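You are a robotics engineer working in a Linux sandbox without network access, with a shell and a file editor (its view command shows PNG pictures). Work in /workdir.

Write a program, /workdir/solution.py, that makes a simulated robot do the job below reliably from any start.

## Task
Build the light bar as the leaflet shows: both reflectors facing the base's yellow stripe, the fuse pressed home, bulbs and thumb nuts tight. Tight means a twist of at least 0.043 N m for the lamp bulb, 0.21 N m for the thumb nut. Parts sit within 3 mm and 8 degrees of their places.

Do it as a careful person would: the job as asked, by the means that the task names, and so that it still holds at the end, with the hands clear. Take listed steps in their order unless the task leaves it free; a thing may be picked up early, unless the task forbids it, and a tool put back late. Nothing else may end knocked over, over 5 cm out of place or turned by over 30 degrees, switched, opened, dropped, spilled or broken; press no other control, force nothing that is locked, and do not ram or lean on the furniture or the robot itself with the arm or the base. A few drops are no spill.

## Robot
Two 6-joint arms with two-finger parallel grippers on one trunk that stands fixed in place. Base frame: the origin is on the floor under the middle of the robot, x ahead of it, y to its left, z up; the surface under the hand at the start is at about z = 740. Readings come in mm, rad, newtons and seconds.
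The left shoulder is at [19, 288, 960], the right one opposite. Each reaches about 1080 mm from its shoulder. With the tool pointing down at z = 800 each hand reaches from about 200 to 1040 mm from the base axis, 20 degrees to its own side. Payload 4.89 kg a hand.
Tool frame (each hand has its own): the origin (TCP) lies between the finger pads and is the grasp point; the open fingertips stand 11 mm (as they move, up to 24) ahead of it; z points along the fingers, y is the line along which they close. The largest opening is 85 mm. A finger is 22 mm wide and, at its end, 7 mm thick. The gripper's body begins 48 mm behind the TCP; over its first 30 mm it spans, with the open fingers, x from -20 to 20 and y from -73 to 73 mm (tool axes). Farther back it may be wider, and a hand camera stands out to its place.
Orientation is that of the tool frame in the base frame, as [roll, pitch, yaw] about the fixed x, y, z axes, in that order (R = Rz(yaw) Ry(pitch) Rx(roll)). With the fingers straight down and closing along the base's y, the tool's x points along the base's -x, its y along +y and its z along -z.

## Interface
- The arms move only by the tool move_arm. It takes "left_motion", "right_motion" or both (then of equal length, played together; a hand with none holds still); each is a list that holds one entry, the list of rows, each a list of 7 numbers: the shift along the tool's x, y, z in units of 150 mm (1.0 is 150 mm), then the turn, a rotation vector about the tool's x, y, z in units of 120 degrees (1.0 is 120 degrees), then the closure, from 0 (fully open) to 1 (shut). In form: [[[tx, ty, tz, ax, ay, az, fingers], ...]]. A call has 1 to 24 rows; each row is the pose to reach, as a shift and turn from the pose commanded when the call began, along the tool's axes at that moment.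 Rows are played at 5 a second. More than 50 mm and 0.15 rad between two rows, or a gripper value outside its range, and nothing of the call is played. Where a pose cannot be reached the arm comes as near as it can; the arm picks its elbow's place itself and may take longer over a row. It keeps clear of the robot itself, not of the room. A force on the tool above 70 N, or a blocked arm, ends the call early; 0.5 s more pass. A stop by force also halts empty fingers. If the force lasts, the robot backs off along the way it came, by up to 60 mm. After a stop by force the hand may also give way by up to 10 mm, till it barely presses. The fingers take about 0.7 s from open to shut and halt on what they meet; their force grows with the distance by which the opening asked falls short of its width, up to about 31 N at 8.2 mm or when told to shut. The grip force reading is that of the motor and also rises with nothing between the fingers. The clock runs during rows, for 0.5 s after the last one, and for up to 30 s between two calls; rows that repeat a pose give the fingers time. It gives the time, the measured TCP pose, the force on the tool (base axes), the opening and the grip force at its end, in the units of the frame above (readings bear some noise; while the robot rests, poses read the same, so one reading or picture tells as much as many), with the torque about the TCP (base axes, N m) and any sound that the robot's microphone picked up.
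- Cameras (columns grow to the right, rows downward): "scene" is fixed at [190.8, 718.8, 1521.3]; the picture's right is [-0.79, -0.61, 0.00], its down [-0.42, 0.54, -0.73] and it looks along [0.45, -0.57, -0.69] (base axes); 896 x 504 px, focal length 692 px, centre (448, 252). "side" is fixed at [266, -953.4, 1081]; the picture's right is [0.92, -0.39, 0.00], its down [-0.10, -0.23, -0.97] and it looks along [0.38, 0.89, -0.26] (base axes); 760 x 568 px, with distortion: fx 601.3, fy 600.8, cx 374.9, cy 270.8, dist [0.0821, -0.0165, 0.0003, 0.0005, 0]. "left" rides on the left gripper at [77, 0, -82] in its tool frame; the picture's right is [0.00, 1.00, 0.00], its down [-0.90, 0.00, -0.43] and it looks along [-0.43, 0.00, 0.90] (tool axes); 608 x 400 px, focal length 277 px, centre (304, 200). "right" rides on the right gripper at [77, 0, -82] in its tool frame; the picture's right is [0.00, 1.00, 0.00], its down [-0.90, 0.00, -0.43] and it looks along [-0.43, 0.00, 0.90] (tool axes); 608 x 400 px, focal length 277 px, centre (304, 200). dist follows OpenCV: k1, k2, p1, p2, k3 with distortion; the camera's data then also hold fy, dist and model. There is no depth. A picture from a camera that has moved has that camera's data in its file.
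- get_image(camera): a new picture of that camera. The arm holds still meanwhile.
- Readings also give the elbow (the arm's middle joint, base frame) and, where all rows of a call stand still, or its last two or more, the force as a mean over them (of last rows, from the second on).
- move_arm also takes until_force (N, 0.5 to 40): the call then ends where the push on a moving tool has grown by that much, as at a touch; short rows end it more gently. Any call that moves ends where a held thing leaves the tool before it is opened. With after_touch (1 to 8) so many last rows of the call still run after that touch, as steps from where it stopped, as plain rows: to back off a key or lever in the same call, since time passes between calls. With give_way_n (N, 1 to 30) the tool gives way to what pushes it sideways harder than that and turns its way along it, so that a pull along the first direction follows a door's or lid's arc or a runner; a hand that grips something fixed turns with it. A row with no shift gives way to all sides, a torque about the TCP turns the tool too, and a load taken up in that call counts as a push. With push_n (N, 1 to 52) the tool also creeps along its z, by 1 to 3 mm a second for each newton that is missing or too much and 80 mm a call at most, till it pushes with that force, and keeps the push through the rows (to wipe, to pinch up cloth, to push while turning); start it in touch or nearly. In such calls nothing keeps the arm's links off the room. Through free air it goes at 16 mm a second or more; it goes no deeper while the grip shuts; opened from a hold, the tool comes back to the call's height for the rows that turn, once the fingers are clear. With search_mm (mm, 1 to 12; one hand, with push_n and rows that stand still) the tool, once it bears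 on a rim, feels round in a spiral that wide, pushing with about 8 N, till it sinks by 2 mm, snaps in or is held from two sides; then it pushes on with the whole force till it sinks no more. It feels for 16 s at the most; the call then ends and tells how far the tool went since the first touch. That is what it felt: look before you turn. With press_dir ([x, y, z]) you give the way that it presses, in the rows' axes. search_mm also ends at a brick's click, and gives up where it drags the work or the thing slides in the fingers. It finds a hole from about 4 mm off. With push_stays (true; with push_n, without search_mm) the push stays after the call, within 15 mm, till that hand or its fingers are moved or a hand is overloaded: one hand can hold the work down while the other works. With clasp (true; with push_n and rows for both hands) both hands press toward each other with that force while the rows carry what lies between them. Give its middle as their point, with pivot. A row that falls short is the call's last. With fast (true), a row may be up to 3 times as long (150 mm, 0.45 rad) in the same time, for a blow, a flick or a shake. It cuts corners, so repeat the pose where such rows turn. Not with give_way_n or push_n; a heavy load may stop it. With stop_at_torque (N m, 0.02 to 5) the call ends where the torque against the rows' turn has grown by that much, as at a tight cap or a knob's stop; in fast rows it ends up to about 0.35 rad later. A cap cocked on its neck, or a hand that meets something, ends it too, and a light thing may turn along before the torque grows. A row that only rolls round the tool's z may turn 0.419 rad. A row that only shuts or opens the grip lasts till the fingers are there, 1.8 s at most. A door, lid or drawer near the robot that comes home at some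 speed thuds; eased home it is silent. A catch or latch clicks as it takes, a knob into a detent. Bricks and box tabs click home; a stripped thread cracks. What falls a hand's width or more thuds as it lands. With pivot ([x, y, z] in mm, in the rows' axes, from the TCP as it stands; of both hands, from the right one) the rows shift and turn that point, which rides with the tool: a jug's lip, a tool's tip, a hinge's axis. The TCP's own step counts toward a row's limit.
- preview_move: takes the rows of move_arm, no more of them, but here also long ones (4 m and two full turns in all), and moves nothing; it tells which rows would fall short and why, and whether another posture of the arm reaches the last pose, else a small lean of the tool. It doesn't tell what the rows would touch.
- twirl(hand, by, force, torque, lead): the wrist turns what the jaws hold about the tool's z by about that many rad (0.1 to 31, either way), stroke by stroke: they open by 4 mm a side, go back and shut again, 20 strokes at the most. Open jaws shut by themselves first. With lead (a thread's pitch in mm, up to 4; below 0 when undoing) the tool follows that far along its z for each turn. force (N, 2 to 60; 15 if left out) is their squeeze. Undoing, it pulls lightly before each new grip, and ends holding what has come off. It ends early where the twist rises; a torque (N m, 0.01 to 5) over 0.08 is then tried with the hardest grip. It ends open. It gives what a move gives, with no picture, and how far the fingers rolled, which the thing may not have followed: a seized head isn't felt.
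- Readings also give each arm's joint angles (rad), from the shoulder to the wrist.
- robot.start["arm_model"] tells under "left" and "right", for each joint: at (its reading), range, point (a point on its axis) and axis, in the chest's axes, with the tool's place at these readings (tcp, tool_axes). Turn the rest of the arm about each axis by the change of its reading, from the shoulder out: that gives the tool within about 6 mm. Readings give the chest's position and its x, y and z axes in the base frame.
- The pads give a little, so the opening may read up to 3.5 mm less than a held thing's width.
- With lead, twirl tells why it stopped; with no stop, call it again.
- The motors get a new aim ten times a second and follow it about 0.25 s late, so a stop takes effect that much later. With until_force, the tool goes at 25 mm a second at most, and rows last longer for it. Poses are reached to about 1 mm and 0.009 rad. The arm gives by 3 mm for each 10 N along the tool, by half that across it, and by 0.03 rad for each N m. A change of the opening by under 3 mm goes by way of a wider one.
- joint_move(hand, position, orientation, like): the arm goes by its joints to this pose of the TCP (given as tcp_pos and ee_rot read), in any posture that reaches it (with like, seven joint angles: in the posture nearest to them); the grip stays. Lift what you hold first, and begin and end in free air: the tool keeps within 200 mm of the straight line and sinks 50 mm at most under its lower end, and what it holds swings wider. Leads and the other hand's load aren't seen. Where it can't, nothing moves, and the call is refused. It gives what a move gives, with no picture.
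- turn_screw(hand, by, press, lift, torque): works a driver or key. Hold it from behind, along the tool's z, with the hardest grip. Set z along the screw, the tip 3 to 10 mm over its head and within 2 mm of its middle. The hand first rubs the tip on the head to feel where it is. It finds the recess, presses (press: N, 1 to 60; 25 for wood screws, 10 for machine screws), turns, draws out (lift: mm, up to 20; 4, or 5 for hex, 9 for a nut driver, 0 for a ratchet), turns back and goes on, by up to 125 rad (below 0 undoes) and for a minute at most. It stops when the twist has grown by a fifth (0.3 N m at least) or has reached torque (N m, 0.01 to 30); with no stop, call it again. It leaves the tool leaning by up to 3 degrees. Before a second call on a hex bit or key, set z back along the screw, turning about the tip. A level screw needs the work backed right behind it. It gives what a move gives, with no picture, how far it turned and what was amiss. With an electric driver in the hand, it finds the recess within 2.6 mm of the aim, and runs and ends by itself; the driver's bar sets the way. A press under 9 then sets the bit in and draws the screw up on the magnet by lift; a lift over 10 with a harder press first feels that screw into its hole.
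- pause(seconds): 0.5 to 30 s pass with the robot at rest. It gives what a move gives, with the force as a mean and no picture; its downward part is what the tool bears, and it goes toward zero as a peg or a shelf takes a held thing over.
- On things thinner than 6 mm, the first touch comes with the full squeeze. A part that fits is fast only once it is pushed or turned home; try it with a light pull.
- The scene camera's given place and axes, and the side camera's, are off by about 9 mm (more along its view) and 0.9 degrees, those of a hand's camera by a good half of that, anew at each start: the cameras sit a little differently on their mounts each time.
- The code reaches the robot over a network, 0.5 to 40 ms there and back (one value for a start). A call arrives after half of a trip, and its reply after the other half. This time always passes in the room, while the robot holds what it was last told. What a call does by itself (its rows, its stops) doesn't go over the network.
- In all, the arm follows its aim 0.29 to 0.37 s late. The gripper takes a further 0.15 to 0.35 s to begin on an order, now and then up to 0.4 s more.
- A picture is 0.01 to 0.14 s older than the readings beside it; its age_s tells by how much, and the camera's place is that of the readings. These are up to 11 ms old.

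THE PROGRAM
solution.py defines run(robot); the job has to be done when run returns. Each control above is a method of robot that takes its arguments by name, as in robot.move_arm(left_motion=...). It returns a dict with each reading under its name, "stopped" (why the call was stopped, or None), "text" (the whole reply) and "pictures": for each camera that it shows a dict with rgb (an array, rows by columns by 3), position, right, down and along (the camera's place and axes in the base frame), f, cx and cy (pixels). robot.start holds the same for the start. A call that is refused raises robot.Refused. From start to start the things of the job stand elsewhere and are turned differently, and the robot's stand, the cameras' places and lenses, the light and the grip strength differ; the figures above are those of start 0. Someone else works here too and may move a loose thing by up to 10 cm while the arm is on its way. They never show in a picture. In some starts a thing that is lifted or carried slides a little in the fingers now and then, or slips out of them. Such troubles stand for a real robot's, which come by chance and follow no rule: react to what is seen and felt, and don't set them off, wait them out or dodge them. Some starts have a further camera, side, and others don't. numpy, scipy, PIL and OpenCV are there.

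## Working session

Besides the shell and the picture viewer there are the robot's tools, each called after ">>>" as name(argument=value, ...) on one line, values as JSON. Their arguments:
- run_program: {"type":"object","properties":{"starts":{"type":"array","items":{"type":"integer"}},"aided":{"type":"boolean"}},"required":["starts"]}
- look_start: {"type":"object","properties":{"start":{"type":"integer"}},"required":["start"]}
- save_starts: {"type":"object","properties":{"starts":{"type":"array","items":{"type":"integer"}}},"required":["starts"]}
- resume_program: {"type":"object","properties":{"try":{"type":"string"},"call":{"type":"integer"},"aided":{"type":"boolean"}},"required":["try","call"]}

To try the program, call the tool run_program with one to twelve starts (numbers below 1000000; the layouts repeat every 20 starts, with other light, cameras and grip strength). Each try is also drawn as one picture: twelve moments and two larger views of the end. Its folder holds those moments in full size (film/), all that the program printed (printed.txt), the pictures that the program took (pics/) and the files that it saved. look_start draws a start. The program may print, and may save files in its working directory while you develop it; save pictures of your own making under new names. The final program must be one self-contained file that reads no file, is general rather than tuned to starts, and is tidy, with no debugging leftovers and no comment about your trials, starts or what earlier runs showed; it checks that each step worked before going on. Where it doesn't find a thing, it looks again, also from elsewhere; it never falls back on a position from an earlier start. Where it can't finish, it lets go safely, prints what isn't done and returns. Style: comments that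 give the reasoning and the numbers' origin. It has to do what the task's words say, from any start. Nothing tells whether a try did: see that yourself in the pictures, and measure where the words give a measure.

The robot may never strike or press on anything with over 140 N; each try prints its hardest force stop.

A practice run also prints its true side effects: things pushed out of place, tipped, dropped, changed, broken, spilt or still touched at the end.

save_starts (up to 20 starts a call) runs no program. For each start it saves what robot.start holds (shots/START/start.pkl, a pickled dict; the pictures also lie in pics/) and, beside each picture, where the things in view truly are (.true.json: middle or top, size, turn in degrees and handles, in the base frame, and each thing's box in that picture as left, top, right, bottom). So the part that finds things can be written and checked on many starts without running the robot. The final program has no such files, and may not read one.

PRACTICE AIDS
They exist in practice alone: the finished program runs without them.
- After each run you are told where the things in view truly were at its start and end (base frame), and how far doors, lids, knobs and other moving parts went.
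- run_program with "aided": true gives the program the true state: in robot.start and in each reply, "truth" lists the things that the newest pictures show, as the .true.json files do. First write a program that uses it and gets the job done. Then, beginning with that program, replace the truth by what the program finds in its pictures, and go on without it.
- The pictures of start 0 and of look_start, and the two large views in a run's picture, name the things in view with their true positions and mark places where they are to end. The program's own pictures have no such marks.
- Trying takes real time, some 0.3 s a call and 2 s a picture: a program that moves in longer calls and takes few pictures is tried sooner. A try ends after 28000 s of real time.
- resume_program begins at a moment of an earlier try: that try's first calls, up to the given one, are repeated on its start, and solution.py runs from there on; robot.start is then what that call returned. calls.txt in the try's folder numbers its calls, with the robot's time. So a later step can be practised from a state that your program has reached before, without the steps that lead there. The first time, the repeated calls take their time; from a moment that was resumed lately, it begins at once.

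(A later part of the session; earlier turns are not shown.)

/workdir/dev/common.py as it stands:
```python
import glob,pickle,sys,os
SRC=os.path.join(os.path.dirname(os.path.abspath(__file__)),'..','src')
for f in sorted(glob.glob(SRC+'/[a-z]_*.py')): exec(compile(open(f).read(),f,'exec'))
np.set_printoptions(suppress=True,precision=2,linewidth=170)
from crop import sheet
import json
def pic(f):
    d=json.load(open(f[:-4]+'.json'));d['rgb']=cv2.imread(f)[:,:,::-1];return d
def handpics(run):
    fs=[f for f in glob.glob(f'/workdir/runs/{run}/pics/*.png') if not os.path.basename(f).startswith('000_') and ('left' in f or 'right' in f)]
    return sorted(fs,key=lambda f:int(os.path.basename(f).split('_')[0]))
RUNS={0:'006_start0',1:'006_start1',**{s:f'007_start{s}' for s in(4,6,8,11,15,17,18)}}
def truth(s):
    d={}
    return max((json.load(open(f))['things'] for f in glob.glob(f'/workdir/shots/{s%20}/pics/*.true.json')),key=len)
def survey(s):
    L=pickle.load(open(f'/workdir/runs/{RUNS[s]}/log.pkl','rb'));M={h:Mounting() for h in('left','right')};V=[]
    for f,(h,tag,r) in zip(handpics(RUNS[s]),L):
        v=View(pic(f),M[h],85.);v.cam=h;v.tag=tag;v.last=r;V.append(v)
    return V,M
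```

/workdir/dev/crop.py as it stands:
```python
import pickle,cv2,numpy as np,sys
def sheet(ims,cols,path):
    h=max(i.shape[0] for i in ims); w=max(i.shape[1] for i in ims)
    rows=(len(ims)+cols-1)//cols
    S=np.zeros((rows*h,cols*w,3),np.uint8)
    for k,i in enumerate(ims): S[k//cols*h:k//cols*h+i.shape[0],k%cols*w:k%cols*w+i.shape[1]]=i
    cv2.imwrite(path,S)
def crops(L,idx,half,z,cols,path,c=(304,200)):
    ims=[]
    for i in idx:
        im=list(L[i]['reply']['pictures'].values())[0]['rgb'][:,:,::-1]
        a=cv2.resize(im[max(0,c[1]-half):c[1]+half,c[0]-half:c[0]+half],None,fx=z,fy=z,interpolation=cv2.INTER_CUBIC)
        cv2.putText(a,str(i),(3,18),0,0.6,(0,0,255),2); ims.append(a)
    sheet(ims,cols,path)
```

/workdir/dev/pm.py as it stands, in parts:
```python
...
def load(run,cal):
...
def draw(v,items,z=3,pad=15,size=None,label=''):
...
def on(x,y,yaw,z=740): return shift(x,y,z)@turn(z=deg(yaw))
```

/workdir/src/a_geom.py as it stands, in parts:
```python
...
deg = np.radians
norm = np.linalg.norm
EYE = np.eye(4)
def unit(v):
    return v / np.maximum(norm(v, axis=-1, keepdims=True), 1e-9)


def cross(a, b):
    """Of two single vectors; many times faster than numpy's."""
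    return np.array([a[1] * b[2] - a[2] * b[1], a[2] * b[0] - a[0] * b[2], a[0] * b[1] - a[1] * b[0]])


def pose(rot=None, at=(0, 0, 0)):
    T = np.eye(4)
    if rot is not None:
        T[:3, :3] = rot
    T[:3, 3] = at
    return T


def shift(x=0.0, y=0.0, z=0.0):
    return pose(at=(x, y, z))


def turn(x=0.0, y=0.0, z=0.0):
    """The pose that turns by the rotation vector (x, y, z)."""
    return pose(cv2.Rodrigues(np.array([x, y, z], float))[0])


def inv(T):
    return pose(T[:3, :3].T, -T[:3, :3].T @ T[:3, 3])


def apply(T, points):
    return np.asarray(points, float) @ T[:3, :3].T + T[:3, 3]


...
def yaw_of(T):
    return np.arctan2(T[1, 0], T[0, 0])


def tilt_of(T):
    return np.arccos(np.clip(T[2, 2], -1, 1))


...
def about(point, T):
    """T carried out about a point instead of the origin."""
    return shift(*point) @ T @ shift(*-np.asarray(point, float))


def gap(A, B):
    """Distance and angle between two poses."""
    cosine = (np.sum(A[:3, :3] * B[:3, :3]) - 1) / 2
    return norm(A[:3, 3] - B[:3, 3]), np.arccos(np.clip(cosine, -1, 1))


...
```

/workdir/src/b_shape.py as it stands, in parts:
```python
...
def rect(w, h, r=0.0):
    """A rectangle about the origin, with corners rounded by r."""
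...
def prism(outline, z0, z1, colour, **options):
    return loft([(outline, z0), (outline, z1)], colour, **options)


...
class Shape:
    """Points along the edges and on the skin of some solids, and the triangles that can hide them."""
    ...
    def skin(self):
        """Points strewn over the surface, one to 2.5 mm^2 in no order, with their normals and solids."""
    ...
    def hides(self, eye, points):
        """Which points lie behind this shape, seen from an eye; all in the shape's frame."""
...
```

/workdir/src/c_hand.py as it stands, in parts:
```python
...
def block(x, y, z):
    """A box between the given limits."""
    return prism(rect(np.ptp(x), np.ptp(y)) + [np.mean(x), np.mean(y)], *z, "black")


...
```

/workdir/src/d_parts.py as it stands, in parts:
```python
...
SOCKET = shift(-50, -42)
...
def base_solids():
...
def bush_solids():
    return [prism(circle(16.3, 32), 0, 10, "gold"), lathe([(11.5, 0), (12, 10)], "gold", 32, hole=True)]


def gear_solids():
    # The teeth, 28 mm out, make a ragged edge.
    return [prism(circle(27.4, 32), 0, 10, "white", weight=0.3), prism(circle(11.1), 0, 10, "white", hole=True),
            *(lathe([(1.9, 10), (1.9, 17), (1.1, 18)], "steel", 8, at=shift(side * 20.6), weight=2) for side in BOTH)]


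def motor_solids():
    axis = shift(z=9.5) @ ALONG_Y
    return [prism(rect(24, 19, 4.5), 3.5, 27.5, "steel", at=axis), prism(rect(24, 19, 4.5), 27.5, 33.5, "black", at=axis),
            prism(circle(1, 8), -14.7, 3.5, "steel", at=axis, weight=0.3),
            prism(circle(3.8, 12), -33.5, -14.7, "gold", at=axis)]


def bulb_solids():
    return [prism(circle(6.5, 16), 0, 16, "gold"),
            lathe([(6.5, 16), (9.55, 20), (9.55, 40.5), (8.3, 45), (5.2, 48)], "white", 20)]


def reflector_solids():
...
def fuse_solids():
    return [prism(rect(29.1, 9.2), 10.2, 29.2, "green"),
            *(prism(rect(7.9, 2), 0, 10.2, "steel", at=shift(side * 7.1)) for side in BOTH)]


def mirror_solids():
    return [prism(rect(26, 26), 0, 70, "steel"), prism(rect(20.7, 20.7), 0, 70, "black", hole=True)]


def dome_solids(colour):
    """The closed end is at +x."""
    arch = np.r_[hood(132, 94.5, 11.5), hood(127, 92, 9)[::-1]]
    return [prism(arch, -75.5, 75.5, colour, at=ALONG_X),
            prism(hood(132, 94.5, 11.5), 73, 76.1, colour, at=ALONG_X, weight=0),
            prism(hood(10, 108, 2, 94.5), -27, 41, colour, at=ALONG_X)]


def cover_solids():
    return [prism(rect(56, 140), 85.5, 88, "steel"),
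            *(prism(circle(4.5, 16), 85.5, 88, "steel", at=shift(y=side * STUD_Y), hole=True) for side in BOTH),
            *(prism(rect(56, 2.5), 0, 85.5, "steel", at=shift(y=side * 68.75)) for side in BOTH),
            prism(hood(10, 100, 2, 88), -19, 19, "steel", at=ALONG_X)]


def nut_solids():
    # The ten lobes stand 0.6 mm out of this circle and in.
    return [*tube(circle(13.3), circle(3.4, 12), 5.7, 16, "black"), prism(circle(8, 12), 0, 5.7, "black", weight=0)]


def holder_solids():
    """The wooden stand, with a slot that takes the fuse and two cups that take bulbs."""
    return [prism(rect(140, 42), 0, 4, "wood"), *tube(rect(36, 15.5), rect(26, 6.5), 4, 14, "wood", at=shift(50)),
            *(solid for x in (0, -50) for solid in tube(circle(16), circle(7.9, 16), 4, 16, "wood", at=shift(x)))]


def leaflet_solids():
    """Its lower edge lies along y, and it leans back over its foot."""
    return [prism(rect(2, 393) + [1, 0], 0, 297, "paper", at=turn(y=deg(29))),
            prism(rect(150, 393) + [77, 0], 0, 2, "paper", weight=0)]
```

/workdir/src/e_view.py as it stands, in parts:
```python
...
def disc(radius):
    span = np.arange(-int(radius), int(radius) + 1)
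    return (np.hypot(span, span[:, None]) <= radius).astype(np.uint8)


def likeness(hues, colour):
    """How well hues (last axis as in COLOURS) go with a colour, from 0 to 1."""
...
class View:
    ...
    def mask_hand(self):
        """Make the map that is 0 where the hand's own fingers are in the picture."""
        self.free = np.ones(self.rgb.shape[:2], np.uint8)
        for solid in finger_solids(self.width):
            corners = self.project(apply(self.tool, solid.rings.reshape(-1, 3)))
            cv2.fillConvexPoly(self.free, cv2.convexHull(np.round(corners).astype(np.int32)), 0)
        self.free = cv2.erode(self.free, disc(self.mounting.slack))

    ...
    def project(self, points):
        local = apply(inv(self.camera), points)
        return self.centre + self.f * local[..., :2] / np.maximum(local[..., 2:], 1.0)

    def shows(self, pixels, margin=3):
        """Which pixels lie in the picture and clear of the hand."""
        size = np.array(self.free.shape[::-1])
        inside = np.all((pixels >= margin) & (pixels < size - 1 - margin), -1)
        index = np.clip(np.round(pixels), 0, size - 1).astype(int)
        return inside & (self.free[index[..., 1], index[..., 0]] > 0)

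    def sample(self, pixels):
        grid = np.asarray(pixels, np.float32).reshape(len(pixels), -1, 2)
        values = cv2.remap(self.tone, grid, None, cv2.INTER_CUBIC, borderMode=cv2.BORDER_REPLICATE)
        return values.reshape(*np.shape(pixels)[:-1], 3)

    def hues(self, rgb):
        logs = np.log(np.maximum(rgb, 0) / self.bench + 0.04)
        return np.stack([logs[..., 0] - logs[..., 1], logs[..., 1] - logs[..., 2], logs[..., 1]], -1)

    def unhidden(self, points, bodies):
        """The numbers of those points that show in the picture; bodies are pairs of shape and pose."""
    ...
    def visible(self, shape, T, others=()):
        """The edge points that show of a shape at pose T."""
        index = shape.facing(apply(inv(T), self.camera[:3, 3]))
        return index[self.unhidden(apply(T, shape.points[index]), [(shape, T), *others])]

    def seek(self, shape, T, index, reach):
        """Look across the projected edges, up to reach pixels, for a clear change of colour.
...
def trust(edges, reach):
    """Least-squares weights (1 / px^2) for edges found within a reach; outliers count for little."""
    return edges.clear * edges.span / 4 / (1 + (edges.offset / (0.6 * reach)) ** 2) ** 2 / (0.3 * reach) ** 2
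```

```bash
cd /workdir && cat >> src/d_parts.py <<'E'
class Kind:
    """A sort of part. It looks the same after 1 / fold of a turn about z; fold 0 means round."""

    def __init__(self, name, solids, count=1, fold=1, falls=()):
        self.name, self.count, self.fold = name, count, fold
        size = max(np.ptp(solid.rings) for solid in solids)
        self.shape = Shape(solids, 1.5 if size < 80 else 3.0)
        # The ways in which it can lie on a level surface, with its middle over the origin.
        self.rests = [self.laid(way) for way in (EYE, *falls)]

    def laid(self, T):
        x, y, _ = apply(T, self.shape.middle)
        return shift(-x, -y, -self.bottom(T)) @ T

    def bottom(self, T):
        return apply(T, self.shape.corners)[:, 2].min()

    def top(self, T):
        return apply(T, self.shape.corners)[:, 2].max()


def tipped(*angles, axis="x"):
    return tuple(turn(**{axis: deg(angle)}) for angle in angles)


BASE = Kind("base", base_solids())
LEAFLET = Kind("leaflet", leaflet_solids())
HOLDER = Kind("holder", holder_solids())
BUSH = Kind("bush", bush_solids(), 2, 0)
GEAR = Kind("gear", gear_solids(), 2, 2)
MOTOR = Kind("motor", motor_solids(), 2)
BULB = Kind("bulb", bulb_solids(), 2, 0)
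REFLECTOR = Kind("reflector", reflector_solids(), 2)
FUSE = Kind("fuse", fuse_solids(), 1, 2, tipped(90, 115, 65, 180) + tipped(90, axis="y"))
MIRROR = Kind("mirror", mirror_solids(), 1, 4)
RED = Kind("red dome", dome_solids("red"))
AMBER = Kind("amber dome", dome_solids("amber"))
COVER = Kind("cover", cover_solids(), 1, 2)
NUT = Kind("thumb nut", nut_solids(), 2, 0)
PARTS = RED, AMBER, COVER, GEAR, MOTOR, REFLECTOR, MIRROR, BUSH, BULB, NUT, FUSE


E
cat > src/f_fit.py <<'E'
def equations(shape, T, sights, reach):
    """Least-squares terms for a shift and turn of a shape about its middle (base axes),
    followed by those for a shift and turn of the camera on its mount."""
    H, g = np.zeros((12, 12)), np.zeros(12)
    for view, index in sights:
        edges, camera = view.seek(shape, T, index, reach), view.camera
        slopes, weights = view.slopes(edges), trust(edges, reach)
        J = np.c_[slopes, np.cross(edges.points - apply(T, shape.middle), slopes), -slopes @ camera[:3, :3],
                  -np.cross(edges.points - camera[:3, 3], slopes) @ camera[:3, :3]]
        H += J.T @ (J * weights[:, None])
        g += J.T @ (weights * edges.offset)
    return H, g


def sights_of(shape, T, views, others=()):
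    """The views that show a shape, each with the edge points that it shows."""
    return [(view, index) for view in views if len(index := view.visible(shape, T, others))]


# How far a fit may take a thing from its guessed pose: mm along, and rad about, x, y and z.
LEVEL = 10, 10, 0.05, 0.001, 0.001, 0.3
LOOSE = 10, 10, 5, 0.2, 0.2, 0.3


def fit(shape, T, views, spread=LEVEL, reaches=(4, 3, 2, 1.5, 1.5), others=(), axes=None):
    """Move a shape onto its edges in the pictures. The spread holds at and along the pose axes."""
    axes = shift(*apply(T, shape.middle)) if axes is None else axes
    stiffness, moved = np.diag(1 / np.square(spread)), np.zeros(6)
    for number, reach in enumerate(reaches):
        if number % 3 == 0:
            sights = sights_of(shape, T, views, others)
        H, g = equations(shape, T, sights, reach)
        rot, lever = axes[:3, :3], apply(T, shape.middle) - axes[:3, 3]
        B = np.block([[rot, np.cross(rot.T, lever).T], [np.zeros((3, 3)), rot]])
        step = np.linalg.solve(B.T @ H[:6, :6] @ B + stiffness, B.T @ g[:6] - stiffness @ moved)
        moved += step
        T = axes @ shift(*step[:3]) @ turn(*step[3:]) @ inv(axes) @ T
    return T


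def edge_match(shape, T, views, others=()):
    """The share of a shape's edges that the pictures show where they should be."""
    found, sought = 0.0, 20.0  # so that a few pixels' worth prove nothing
    for view, index in sights_of(shape, T, views, others):
        pixel = norm(view.camera[:3, 3] - apply(T, shape.middle)) / view.f
        tolerance = max(1.0, 0.7 / pixel)
        edges = view.seek(shape, T, index, round(3 * tolerance) / 2)
        found += np.sum(edges.span * edges.clear / (1 + (edges.offset / tolerance) ** 4))
        sought += edges.span.sum()
    return found / sought


def colour_match(shape, T, views, others=()):
    """The share of a shape's skin that has its proper colour in the pictures."""
    points, normals, owner = (column[:400] for column in shape.skin)
    found, sought = 0.0, 1.0
    for view in views:
        facing = np.sum(normals * unit(apply(inv(T), view.camera[:3, 3]) - points), 1)
        index = np.flatnonzero(facing > 0.2)
        index = index[view.unhidden(apply(T, points[index]), [(shape, T), *others])]
        for colour in set(shape.colours[owner[index]]):
            some = index[shape.colours[owner[index]] == colour]
            found += facing[some] @ likeness(view.hues(view.sample(view.project(apply(T, points[some])))), colour)
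            sought += facing[some].sum()
    return found / sought


def match(shape, T, views, others=()):
    return edge_match(shape, T, views, others) * np.sqrt(colour_match(shape, T, views, others))


def best_views(shape, T, views, others=(), count=5):
    """Those views that show the most of a shape, and from nearest."""
    points = apply(T, shape.skin[0][:12])
    merits = [len(view.unhidden(points, others)) / norm(view.camera[:3, 3] - points[0]) for view in views]
    return [views[k] for k in np.argsort(merits)[::-1][:count] if merits[k] > 0]


BASE_OUTLINE = Shape([BASE.shape.solids[0], prism(rect(31.2, 12.8), 20, 24.5, "white", at=SOCKET)], 4.0)


def calibrate(views, base):
    """Find how a camera sits on its hand, from its views of the base from all round. Gives the base's pose."""
    mounting = views[0].mounting
    stiffness = np.diag(1 / np.square([10, 10, 1e-3, 1e-6, 1e-6, 0.1, 5, 5, 5, 0.01, 0.01, 0.01]))
    # The base's many inner edges could be mistaken for each other, so the bare outline comes first.
    for shape, reaches in ((BASE_OUTLINE, (20, 14, 10, 7, 5, 3, 2)), (BASE.shape, (2, 1.5, 1.5, 1, 1))):
        for reach in reaches:
            H, g = equations(shape, base, sights_of(shape, base, views), reach)
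            step = np.linalg.solve(H + stiffness, g)
            base = shift(*step[:3]) @ about(apply(base, shape.middle), turn(*step[3:6])) @ base
            mounting.offset = mounting.offset @ shift(*step[6:9]) @ turn(*step[9:])
    mounting.slack = 3
    for view in views:
        view.mask_hand()
    return base


# ---------------------------------------------------------------------------
# Finding things
# ---------------------------------------------------------------------------

BENCH = 740.0


@cache
def stencil(kind, rest):
    """What a lying thing looks like from above: for each colour and height, points with weights.
    They count for it on its upper faces, and against it just outside its outline."""
    shape, T = kind.shape, kind.rests[rest]
    eye = apply(inv(T), [0, 0, 3000])
    points, normals, owner = (column[:6000] for column in shape.skin)
    up = np.flatnonzero(normals @ T[2, :3] > 0.3)
    up = up[~shape.hides(eye, points[up])]
    rim = shape.facing(eye)
    outward = unit((sum(shape.normals)[rim] @ T[:3, :3].T) * [1, 1, 0])
    halo = apply(T, shape.points[rim]) + max(4, shape.radius / 15) * outward
    outside = ~shape.hides(eye, apply(inv(T), halo * [1, 1, 0] - [0, 0, 2])) & ~shape.hides(eye, shape.points[rim])
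    places = np.r_[apply(T, points[up]), halo[outside]]
    weights = np.r_[np.full(len(up), 1 / len(up)), np.full(outside.sum(), -1 / outside.sum())]
    colours = shape.colours[np.r_[owner[up], shape.solid[rim][outside]]]
    colours[colours == "steel"] = "white"  # from above it mirrors the ceiling
    step = 5 if shape.radius < 100 else 15
    levels = np.round(places[:, 2] / step) * step
    groups = {key: (colours == key[0]) & (levels == key[1]) for key in set(zip(colours, levels))}
    return {key: (places[some, :2], weights[some]) for key, some in groups.items() if abs(weights[some]).sum() > 0.004}


class Chart:
    """A patch of the bench, with the colours from several pictures laid over level planes above it.
    At a surface's true height the pictures agree; at other heights they blur."""

    def __init__(self, views, low, high, cell=2.0):
        self.views, self.low, self.cell = views, np.array(low, float), cell
        self.size = tuple(np.ceil((high - self.low) / cell).astype(int))
        self.tints, self.seen, self.layers = {}, {}, {}

    def laid(self, pictures, height):
        total = np.zeros(self.size[::-1], np.float32)
        plane = np.array([[self.cell, 0, self.low[0]], [0, self.cell, self.low[1]], [0, 0, BENCH + height], [0, 0, 1]])
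        for view, picture in zip(self.views, pictures):
            lens = np.array([[view.f, 0, view.centre[0]], [0, view.f, view.centre[1]], [0, 0, 1]])
            total += cv2.warpPerspective(picture, lens @ inv(view.camera)[:3] @ plane, self.size,
                                         flags=cv2.INTER_LINEAR | cv2.WARP_INVERSE_MAP)
        return total / 255

    def layer(self, colour, height):
        if colour not in self.tints:
            self.tints[colour] = [np.uint8(255 * likeness(view.hues(view.tone), colour)) * view.free
                                  for view in self.views]
        if height not in self.seen:
            self.seen[height] = self.laid([255 * view.free for view in self.views], height)
        if (colour, height) not in self.layers:
            self.layers[colour, height] = self.laid(self.tints[colour], height) / (self.seen[height] + 0.1)
        return self.layers[colour, height]

    def outline(self):
        """The corners of the bench top, as far as it lies in the patch."""
        green = cv2.morphologyEx(np.uint8(self.layer("bench", 0) > 0.4), cv2.MORPH_OPEN, disc(3))
        contour = max(cv2.findContours(green, cv2.RETR_EXTERNAL, cv2.CHAIN_APPROX_SIMPLE)[0], key=cv2.contourArea)
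        return np.float32(self.low + self.cell * cv2.convexHull(contour)[:, 0])

    def guesses(self, kind, rests, count, allowed, ground=0):
        """The likeliest rough poses of a kind of thing, among those that a test allows."""
        half = int(1.1 * kind.shape.radius / self.cell) + 4
        peaks = []
        for rest in rests:
            fold = kind.fold if rest == 0 else 1
            yaws = np.arange(0, 360 / fold, 15 if kind.shape.radius < 60 else 6) if fold else [0]
            for yaw in deg(yaws):
                score = 0
                for (colour, level), (points, weights) in stencil(kind, rest).items():
                    cells = np.round(points @ turn(z=yaw)[:2, :2].T / self.cell).astype(int) + half
                    kernel = np.zeros((2 * half + 1,) * 2, np.float32)
                    np.add.at(kernel, (cells[:, 1], cells[:, 0]), weights)
                    score += cv2.filter2D(self.layer(colour, level + ground), -1, kernel, borderType=cv2.BORDER_CONSTANT)
                rows, columns = np.nonzero((score > 0.1) & (score == cv2.dilate(score, np.ones((9, 9)))))
                peaks += [(score[row, column], self.low + self.cell * np.array([column, row]), yaw, rest)
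                          for row, column in zip(rows, columns)]
        poses = []
        for _, place, yaw, rest in sorted(peaks, key=lambda peak: -peak[0]):
            T = shift(*place, BENCH + ground) @ turn(z=yaw) @ kind.rests[rest]
            if not any(alike(kind, T, U, 12, deg(35)) for U in poses) and allowed(kind, T):
                poses.append(T)
                if len(poses) == count:
                    break
        return poses


def twins(kind, T, steps=12):
    """The poses that cannot be told from T; for a round thing, so many of them."""
    count = kind.fold or steps
    return [T @ turn(z=2 * np.pi * k / count) for k in range(count)]


def alike(kind, A, B, distance, angle):
    if norm(apply(A, kind.shape.middle) - apply(B, kind.shape.middle)) > distance:
        return False
    return (min(gap(A, U)[1] for U in twins(kind, B)) if kind.fold else tilt_of(inv(A) @ B)) <= angle


E
cd dev; cat > d1.py <<'E'
from pm import *
import time
KI={0:BASE,1:BUSH,2:GEAR,3:MOTOR,4:REFLECTOR,5:RED,6:BUSH,7:GEAR,8:MOTOR,9:REFLECTOR,10:AMBER,11:MIRROR,12:COVER,13:BULB,14:NUT,15:BULB}
out={}
for s in map(int,sys.argv[1:]):
    V,M=survey(s);tr=truth(s);TT=[(KI[i],on(*t['centre'][:2],t['yaw'])@shift(y=-2*(i in(4,9)))) for i,t in enumerate(tr)]
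    t0=time.time()
    vs=[v for v in V if v.tag=='first'] or [V[5],V[25]]
    ch=Chart(vs,(350,-600),(1250,600),4)
    G=[fit(BASE_OUTLINE,T,vs[:1],reaches=(10,6,4,3)) for T in ch.guesses(BASE,[0],3,lambda k,T:True)]
    sock=Shape([BASE_OUTLINE.solids[1]])
    print(s,'base',[(np.round(gap(T,TT[0][1]),2).tolist(),round(edge_match(BASE_OUTLINE,T,vs[:1]),2),round(colour_match(sock,T,vs[:1]),2)) for T in G],time.time()-t0)
    B=max(G[:2],key=lambda T:colour_match(sock,T,vs[:1]))
    for h in M:
        vs=[v for v in V if v.cam==h]
        if vs: B=calibrate(vs,B)
    print('  cal',np.round(gap(B,TT[0][1]),3),time.time()-t0)
    ch=Chart(V,B[:2,3]-[400,800],B[:2,3]+[500,800],4);ol=ch.outline()
    print('  bench',ol.min(0)-B[:2,3],ol.max(0)-B[:2,3])
    L=ch.guesses(LEAFLET,[0],1,lambda k,T:True)[0];L=fit(LEAFLET.shape,L,V,reaches=(12,8,5,3,2));print('  leaf',L[:3,3]-B[:3,3],np.degrees(yaw_of(L)).round(1),edge_match(LEAFLET.shape,L,V),time.time()-t0)
    others=[(BASE.shape,B),(LEAFLET.shape,L)];found=[('base',B),('leaflet',L)]
    def allowed(k,T):
        p=apply(T,k.shape.middle)
        return cv2.pointPolygonTest(ol,p[:2].tolist(),True)>5 and all(cv2.pointPolygonTest(cv2.convexHull(np.float32(apply(U,S.corners)[:,:2])),p[:2].tolist(),True)<0 for S,U in (others[:2] if k is FUSE else others))
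    ch=Chart(V,ol.min(0),ol.max(0))
    for k in PARTS[:3]+(HOLDER,)+PARTS[3:]:
        t0=time.time();R=[]
        G=ch.guesses(k,range(len(k.rests)),3*k.count+3,allowed);t1=time.time()
        for T in G:
            vs=best_views(k.shape,T,V,others[:5]);T=fit(k.shape,T,vs,LOOSE if k is FUSE else LEVEL,others=others,reaches=(4,3,2,1.5,1.5) if k.shape.radius<60 else (7,5,3,2,1.5,1.5))
            ok=any(kk is k and alike(k,T,U,2.5,deg(4) if k is not GEAR else 9) for kk,U in TT)
            R.append((edge_match(k.shape,T,vs,others),colour_match(k.shape,T,vs,others),ok,T))
        print('  ',k.name,' '.join(f"{'*' if ok else ''}{e:.2f}/{c:.2f}" for e,c,ok,T in R),f'{t1-t0:.1f}s {time.time()-t1:.1f}s')
        n=0
        for e,c,ok,T in sorted(R,key=lambda r:-r[0]*r[1]**.5):
            if n<k.count and allowed(k,T): others.append((k.shape,T));found.append((k.name,T));n+=1
    pickle.dump(({h:m.offset for h,m in M.items()},found),open(f'../tmp/det{s}.pkl','wb'))
E
python d1.py 0 17 18
```

```text
0 base [([2.04, 0.01], np.float64(0.59), np.float64(0.72)), ([1.53, 3.13], np.float64(0.62), np.float64(0.0)), ([18.5, 0.28], np.float64(0.13), np.float64(0.0))] 1.1732287406921387
  cal [0.92 0.01] 3.9376039505004883
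  bench [-300. -620.] [396. 672.]
  leaf [115.74   9.86   1.  ] 11.7 0.1438621326504353 11.905231952667236
   red dome 0.69/0.79 *0.76/0.90 0.16/0.69 0.19/0.67 0.10/0.81 0.19/0.74 1.9s 0.7s
   amber dome *0.75/0.90 0.71/0.85 0.20/0.69 0.24/0.73 0.07/0.71 0.07/0.71 1.8s 0.8s
   cover *0.73/0.98 0.28/0.73 0.25/0.69 0.12/0.70 0.12/0.70 0.13/0.76 1.3s 0.9s
   holder 0.66/0.87 0.49/0.91 0.17/0.78 0.18/0.77 0.11/0.60 0.22/0.62 1.6s 1.0s
   gear *0.43/0.89 *0.44/0.86 *0.71/0.85 *0.43/0.89 *0.38/0.88 *0.43/0.90 *0.37/0.89 *0.39/0.89 0.04/0.30 0.6s 0.9s
   motor *0.75/0.92 *0.70/0.93 0.36/0.59 0.24/0.58 0.36/0.57 0.24/0.53 0.28/0.60 0.09/0.52 0.10/0.62 3.3s 0.7s
   reflector *0.75/0.82 *0.69/0.83 0.34/0.54 0.36/0.37 0.19/0.54 0.17/0.33 0.19/0.58 0.16/0.44 0.14/0.31 1.2s 0.8s
   mirror 0.03/0.39 0.03/0.28 0.06/0.53 0.09/0.54 0.00/0.92 0.03/0.02 2.2s 0.2s
   bush *0.73/0.94 *0.84/0.92 0.09/0.23 0.09/0.22 0.02/0.07 0.08/0.24 0.02/0.03 0.09/0.26 0.06/0.04 0.1s 0.8s
   bulb *0.62/0.84 *0.60/0.88 0.05/0.59 0.03/0.24 0.20/0.57 0.15/0.88 0.04/0.00 0.04/0.00 0.12/0.15 0.1s 0.4s
   thumb nut *0.57/0.91 0.65/0.94 0.05/0.25 0.05/0.26 0.05/0.27 0.04/0.25 0.05/0.24 0.04/0.29 0.05/0.26 0.0s 0.5s
   fuse 0.69/0.89 0.41/0.64 0.10/0.65 0.12/0.50 0.09/0.50 0.07/0.44 3.9s 0.6s
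17 base [([4.71, 0.01], np.float64(0.52), np.float64(0.73)), ([4.69, 3.13], np.float64(0.45), np.float64(0.0)), ([22.67, 0.25], np.float64(0.14), np.float64(0.0))] 1.0888400077819824
  cal [0.93 0.01] 3.611112594604492
  bench [-280. -652.] [416. 644.]
  leaf [ 93.92 -87.33   1.11] 7.0 0.20246441891921174 11.038859844207764
   red dome 0.58/0.94 *0.66/0.83 0.12/0.78 0.15/0.75 0.15/0.83 0.14/0.87 1.6s 0.7s
   amber dome 0.75/0.83 *0.78/0.91 0.31/0.80 0.32/0.86 0.19/0.77 0.23/0.73 1.5s 0.7s
   cover *0.79/0.98 0.34/0.80 0.31/0.75 0.12/0.74 0.12/0.77 0.11/0.66 1.2s 0.9s
   holder 0.61/0.76 0.41/0.79 0.19/0.59 0.19/0.72 0.19/0.54 0.24/0.71 1.3s 1.0s
   gear *0.44/0.85 *0.44/0.85 *0.41/0.84 *0.42/0.88 *0.44/0.86 *0.69/0.86 0.06/0.40 0.06/0.25 0.08/0.28 0.6s 1.1s
   motor *0.74/0.93 *0.64/0.93 0.28/0.62 0.38/0.59 0.34/0.61 0.32/0.57 0.11/0.58 0.32/0.53 0.11/0.52 3.3s 0.7s
   reflector *0.75/0.83 0.37/0.58 0.28/0.30 0.19/0.48 0.21/0.65 0.20/0.55 *0.67/0.79 0.21/0.50 0.09/0.24 1.1s 0.8s
   mirror 0.00/0.00 0.00/0.00 0.00/0.00 0.00/0.00 0.00/0.00 0.08/0.76 1.9s 0.0s
   bush *0.85/0.93 *0.80/0.95 0.08/0.05 0.05/0.04 0.10/0.20 0.08/0.25 0.09/0.19 0.09/0.19 0.05/0.21 0.1s 0.8s
   bulb *0.63/0.91 *0.68/0.84 0.05/0.34 0.10/0.35 0.22/0.71 0.03/0.34 0.02/0.16 0.02/0.14 0.00/0.00 0.2s 0.3s
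   thumb nut 0.68/0.93 *0.67/0.94 0.08/0.59 0.10/0.37 0.05/0.64 0.07/0.52 0.04/0.59 0.05/0.55 0.03/0.63 0.0s 0.3s
   fuse 0.48/0.52 0.33/0.32 0.31/0.44 0.12/0.36 0.11/0.40 0.10/0.39 3.9s 0.5s
18 base [([7.64, 0.0], np.float64(0.64), np.float64(0.7)), ([7.69, 3.14], np.float64(0.64), 0.0), ([99.43, 0.04], np.float64(0.3), np.float64(0.0))] 0.9907081127166748
  cal [0.86 0.  ] 3.4854588508605957
  bench [-264. -648.] [432. 648.]
  leaf [ 334.68 -209.67    0.99] 121.7 0.08555710330243052 10.766332864761353
   red dome *0.71/0.91 0.69/0.86 0.17/0.77 0.09/0.73 0.16/0.74 0.06/0.75 1.7s 0.7s
   amber dome *0.68/0.93 0.66/0.67 0.11/0.64 0.13/0.60 0.15/0.60 0.04/0.64 1.5s 0.6s
   cover *0.74/0.97 0.27/0.77 0.30/0.78 0.10/0.79 0.09/0.75 0.12/0.69 1.2s 0.9s
   holder 0.63/0.88 0.46/0.90 0.19/0.80 0.19/0.78 0.08/0.58 0.08/0.57 1.3s 1.0s
   gear *0.49/0.89 *0.43/0.92 *0.44/0.91 *0.46/0.88 *0.45/0.88 *0.49/0.92 *0.44/0.89 *0.43/0.93 0.04/0.37 0.6s 0.9s
   motor *0.69/0.92 *0.58/0.92 0.38/0.56 0.30/0.50 0.24/0.54 0.31/0.62 0.08/0.53 0.28/0.58 0.02/0.23 3.2s 0.6s
   reflector *0.68/0.80 0.30/0.37 0.32/0.44 *0.68/0.73 0.08/0.30 0.11/0.17 0.17/0.46 0.19/0.38 0.06/0.29 1.1s 0.8s
   mirror 0.15/0.07 0.09/0.56 0.02/0.06 0.22/0.39 0.10/0.60 0.12/0.45 1.6s 0.3s
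   bush *0.82/0.95 *0.62/0.90 0.08/0.19 0.09/0.20 0.10/0.27 0.07/0.40 0.08/0.22 0.09/0.27 0.17/0.55 0.0s 0.7s
   bulb *0.62/0.88 *0.61/0.83 0.01/0.21 0.03/0.36 0.04/0.26 0.10/0.32 0.10/0.79 0.13/0.55 0.06/0.58 0.1s 0.3s
   thumb nut *0.61/0.93 0.68/0.92 0.09/0.51 0.20/0.20 0.05/0.53 0.04/0.61 0.07/0.55 0.04/0.51 0.16/0.53 0.0s 0.3s
   fuse 0.51/0.68 0.29/0.44 0.09/0.48 0.08/0.36 0.14/0.43 0.11/0.42 3.3s 0.5s
```

```bash
cd /workdir/dev && cat >> common.py <<'E'
def detected(s):
    V,M=survey(s);o,found=pickle.load(open(f'/workdir/tmp/det{s}.pkl','rb'))
    for h in M: M[h].offset=o[h];M[h].slack=3
    for v in V: v.mask_hand()
    return V,M,found
E
python d1.py 1 4 8 11 15 | grep -v "motor\|bush\|bulb\|nut\|cover\|cal\|mirror\|gear" | cut -c1-150; cat > t1.py <<'E'
from pm import *
ims=[]
for s in (0,1,4,8,11,15,17,18):
    V,M,F=detected(s);t=truth(s)[11];T=on(*t['centre'][:2],t['yaw']);vs=best_views(MIRROR.shape,T,V,count=9)
    for v in vs[:1]+vs[-2:]:
        c=v.project(apply(T,[0,0,50]));ims.append(cv2.resize(cv2.getRectSubPix(v.rgb[:,:,::-1].copy(),(90,90),tuple(c)),(225,225),interpolation=cv2.INTER_CUBIC))
for s in (17,18):
    V,M,F=detected(s);T=dict(F)['fuse'];print(T[:3,3],np.degrees(tilt_of(T)));ims+=[draw(v,[(FUSE.shape,T)],size=225) for v in best_views(FUSE.shape,T,V,count=8)]
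sheet(ims,8,'../tmp/a.png')
V,M,F=detected(1);sheet([V[i].rgb[:,:,::-1] for i in(6,7,26,27,29,30)],3,'../tmp/b.png')
E
python t1.py
```

```text
1 base [([9.4, 0.01], np.float64(0.71), np.float64(0.56)), ([9.1, 3.13], np.float64(0.71), np.float64(0.0)), ([7.59, 0.07], np.float64(0.37), np.float
  bench [-280. -636.] [412. 660.]
  leaf [137.09   9.09   1.12] -3.7 0.344492633866431 9.746525287628174
   red dome *0.74/0.82 0.71/0.76 0.16/0.76 0.15/0.67 0.16/0.65 0.11/0.70 1.6s 0.7s
   amber dome *0.80/0.86 0.74/0.90 0.30/0.82 0.20/0.70 0.22/0.74 0.32/0.82 1.9s 0.7s
   holder 0.66/0.86 0.39/0.87 0.17/0.73 0.18/0.78 0.11/0.61 0.10/0.60 1.6s 1.0s
   reflector *0.71/0.84 0.29/0.30 0.34/0.43 *0.72/0.75 0.15/0.42 0.21/0.55 0.14/0.42 0.15/0.17 0.13/0.39 1.1s 0.7s
   fuse 0.55/0.71 0.32/0.53 0.13/0.52 0.19/0.51 0.11/0.46 0.13/0.46 4.1s 0.6s
4 base [([6.51, 0.02], np.float64(0.59), np.float64(0.6)), ([6.86, 3.13], np.float64(0.54), np.float64(0.0)), ([48.88, 3.07], np.float64(0.26), np.flo
  bench [-280. -656.] [416. 644.]
  leaf [140.3  120.46   2.19] 13.5 0.4591790964456131 9.49069595336914
   red dome *0.68/0.85 0.69/0.78 0.16/0.72 0.16/0.71 0.05/0.75 0.05/0.67 1.7s 0.6s
   amber dome *0.67/0.87 0.64/0.75 0.13/0.71 0.14/0.60 0.08/0.65 0.06/0.71 1.5s 0.7s
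   holder 0.62/0.87 0.44/0.91 0.18/0.79 0.17/0.78 0.09/0.60 0.08/0.59 1.3s 0.8s
   reflector *0.58/0.87 0.23/0.48 0.15/0.48 0.18/0.68 0.13/0.47 0.17/0.59 0.22/0.26 *0.69/0.76 0.18/0.08 0.9s 0.5s
   fuse 0.56/0.72 0.34/0.33 0.12/0.42 0.10/0.40 0.11/0.26 0.29/0.30 3.3s 0.4s
8 base [([2.34, 0.01], np.float64(0.69), np.float64(0.52)), ([1.08, 3.13], np.float64(0.62), np.float64(0.0)), ([28.08, 3.14], np.float64(0.54), np.fl
  bench [-296. -664.] [400. 632.]
  leaf [ 122.76 -137.42    1.  ] 8.8 0.09347051845661099 9.119774580001831
   red dome 0.28/0.85 0.34/0.85 *0.73/0.89 0.68/0.85 0.22/0.69 0.21/0.90 1.2s 0.5s
   amber dome *0.71/0.87 0.70/0.84 0.29/0.73 0.29/0.80 0.10/0.66 0.16/0.72 1.1s 0.5s
   holder 0.65/0.77 0.42/0.77 0.19/0.69 0.20/0.68 0.14/0.59 0.18/0.45 1.0s 0.6s
   reflector *0.71/0.76 0.31/0.42 *0.70/0.79 0.17/0.33 0.29/0.37 0.13/0.51 0.12/0.42 0.18/0.42 0.10/0.16 0.9s 0.7s
   fuse 0.57/0.83 0.35/0.57 0.09/0.61 0.10/0.59 0.24/0.50 0.14/0.48 3.9s 0.6s
11 base [([2.47, 0.0], np.float64(0.56), np.float64(0.75)), ([1.54, 3.14], np.float64(0.42), np.float64(0.0)), ([75.19, 3.14], np.float64(0.29), np.fl
  bench [-288. -680.] [408. 616.]
  leaf [134.42 125.33   1.84] 9.1 0.39865553344321836 10.07642412185669
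   red dome 0.68/0.90 *0.75/0.89 0.17/0.80 0.19/0.79 0.20/0.81 0.05/0.77 1.5s 0.5s
   amber dome 0.76/0.83 *0.76/0.92 0.32/0.69 0.31/0.73 0.23/0.68 0.23/0.71 1.4s 0.6s
   holder 0.58/0.79 0.38/0.79 0.21/0.68 0.18/0.68 0.16/0.57 0.22/0.58 1.3s 0.9s
   reflector *0.73/0.81 0.35/0.46 0.32/0.50 *0.62/0.76 0.17/0.31 0.18/0.59 0.11/0.22 0.10/0.28 0.14/0.38 1.0s 0.6s
   fuse 0.65/0.88 0.41/0.64 0.13/0.58 0.11/0.57 0.08/0.46 0.15/0.65 3.6s 0.5s
15 base [([2.59, 3.13], np.float64(0.59), np.float64(0.0)), ([4.05, 0.01], np.float64(0.51), np.float64(0.6)), ([10.47, 3.01], np.float64(0.2), np.flo
  bench [-216. -680.] [480. 616.]
  leaf [-345.67  -87.47    0.93] -0.3 0.2661256618427979 10.449656009674072
   red dome 0.51/0.96 *0.67/0.85 0.07/0.82 0.09/0.80 0.04/0.77 0.06/0.76 1.6s 0.6s
   amber dome 0.65/0.90 *0.73/0.81 0.14/0.81 0.10/0.74 0.09/0.78 0.04/0.79 1.7s 0.7s
   holder 0.64/0.93 0.43/0.96 0.09/0.70 0.07/0.61 0.06/0.53 0.08/0.64 1.5s 1.2s
   reflector *0.69/0.86 0.32/0.53 0.18/0.45 0.20/0.59 0.18/0.47 *0.65/0.72 0.20/0.55 0.25/0.33 0.03/0.14 1.1s 0.8s
   fuse 0.58/0.61 0.12/0.44 0.37/0.39 0.13/0.43 0.09/0.30 0.30/0.34 3.9s 0.5s
[469.95 134.22 745.34] 1.3943751950799066
[ 668.24 -125.14  754.13] 111.87396420706096
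```

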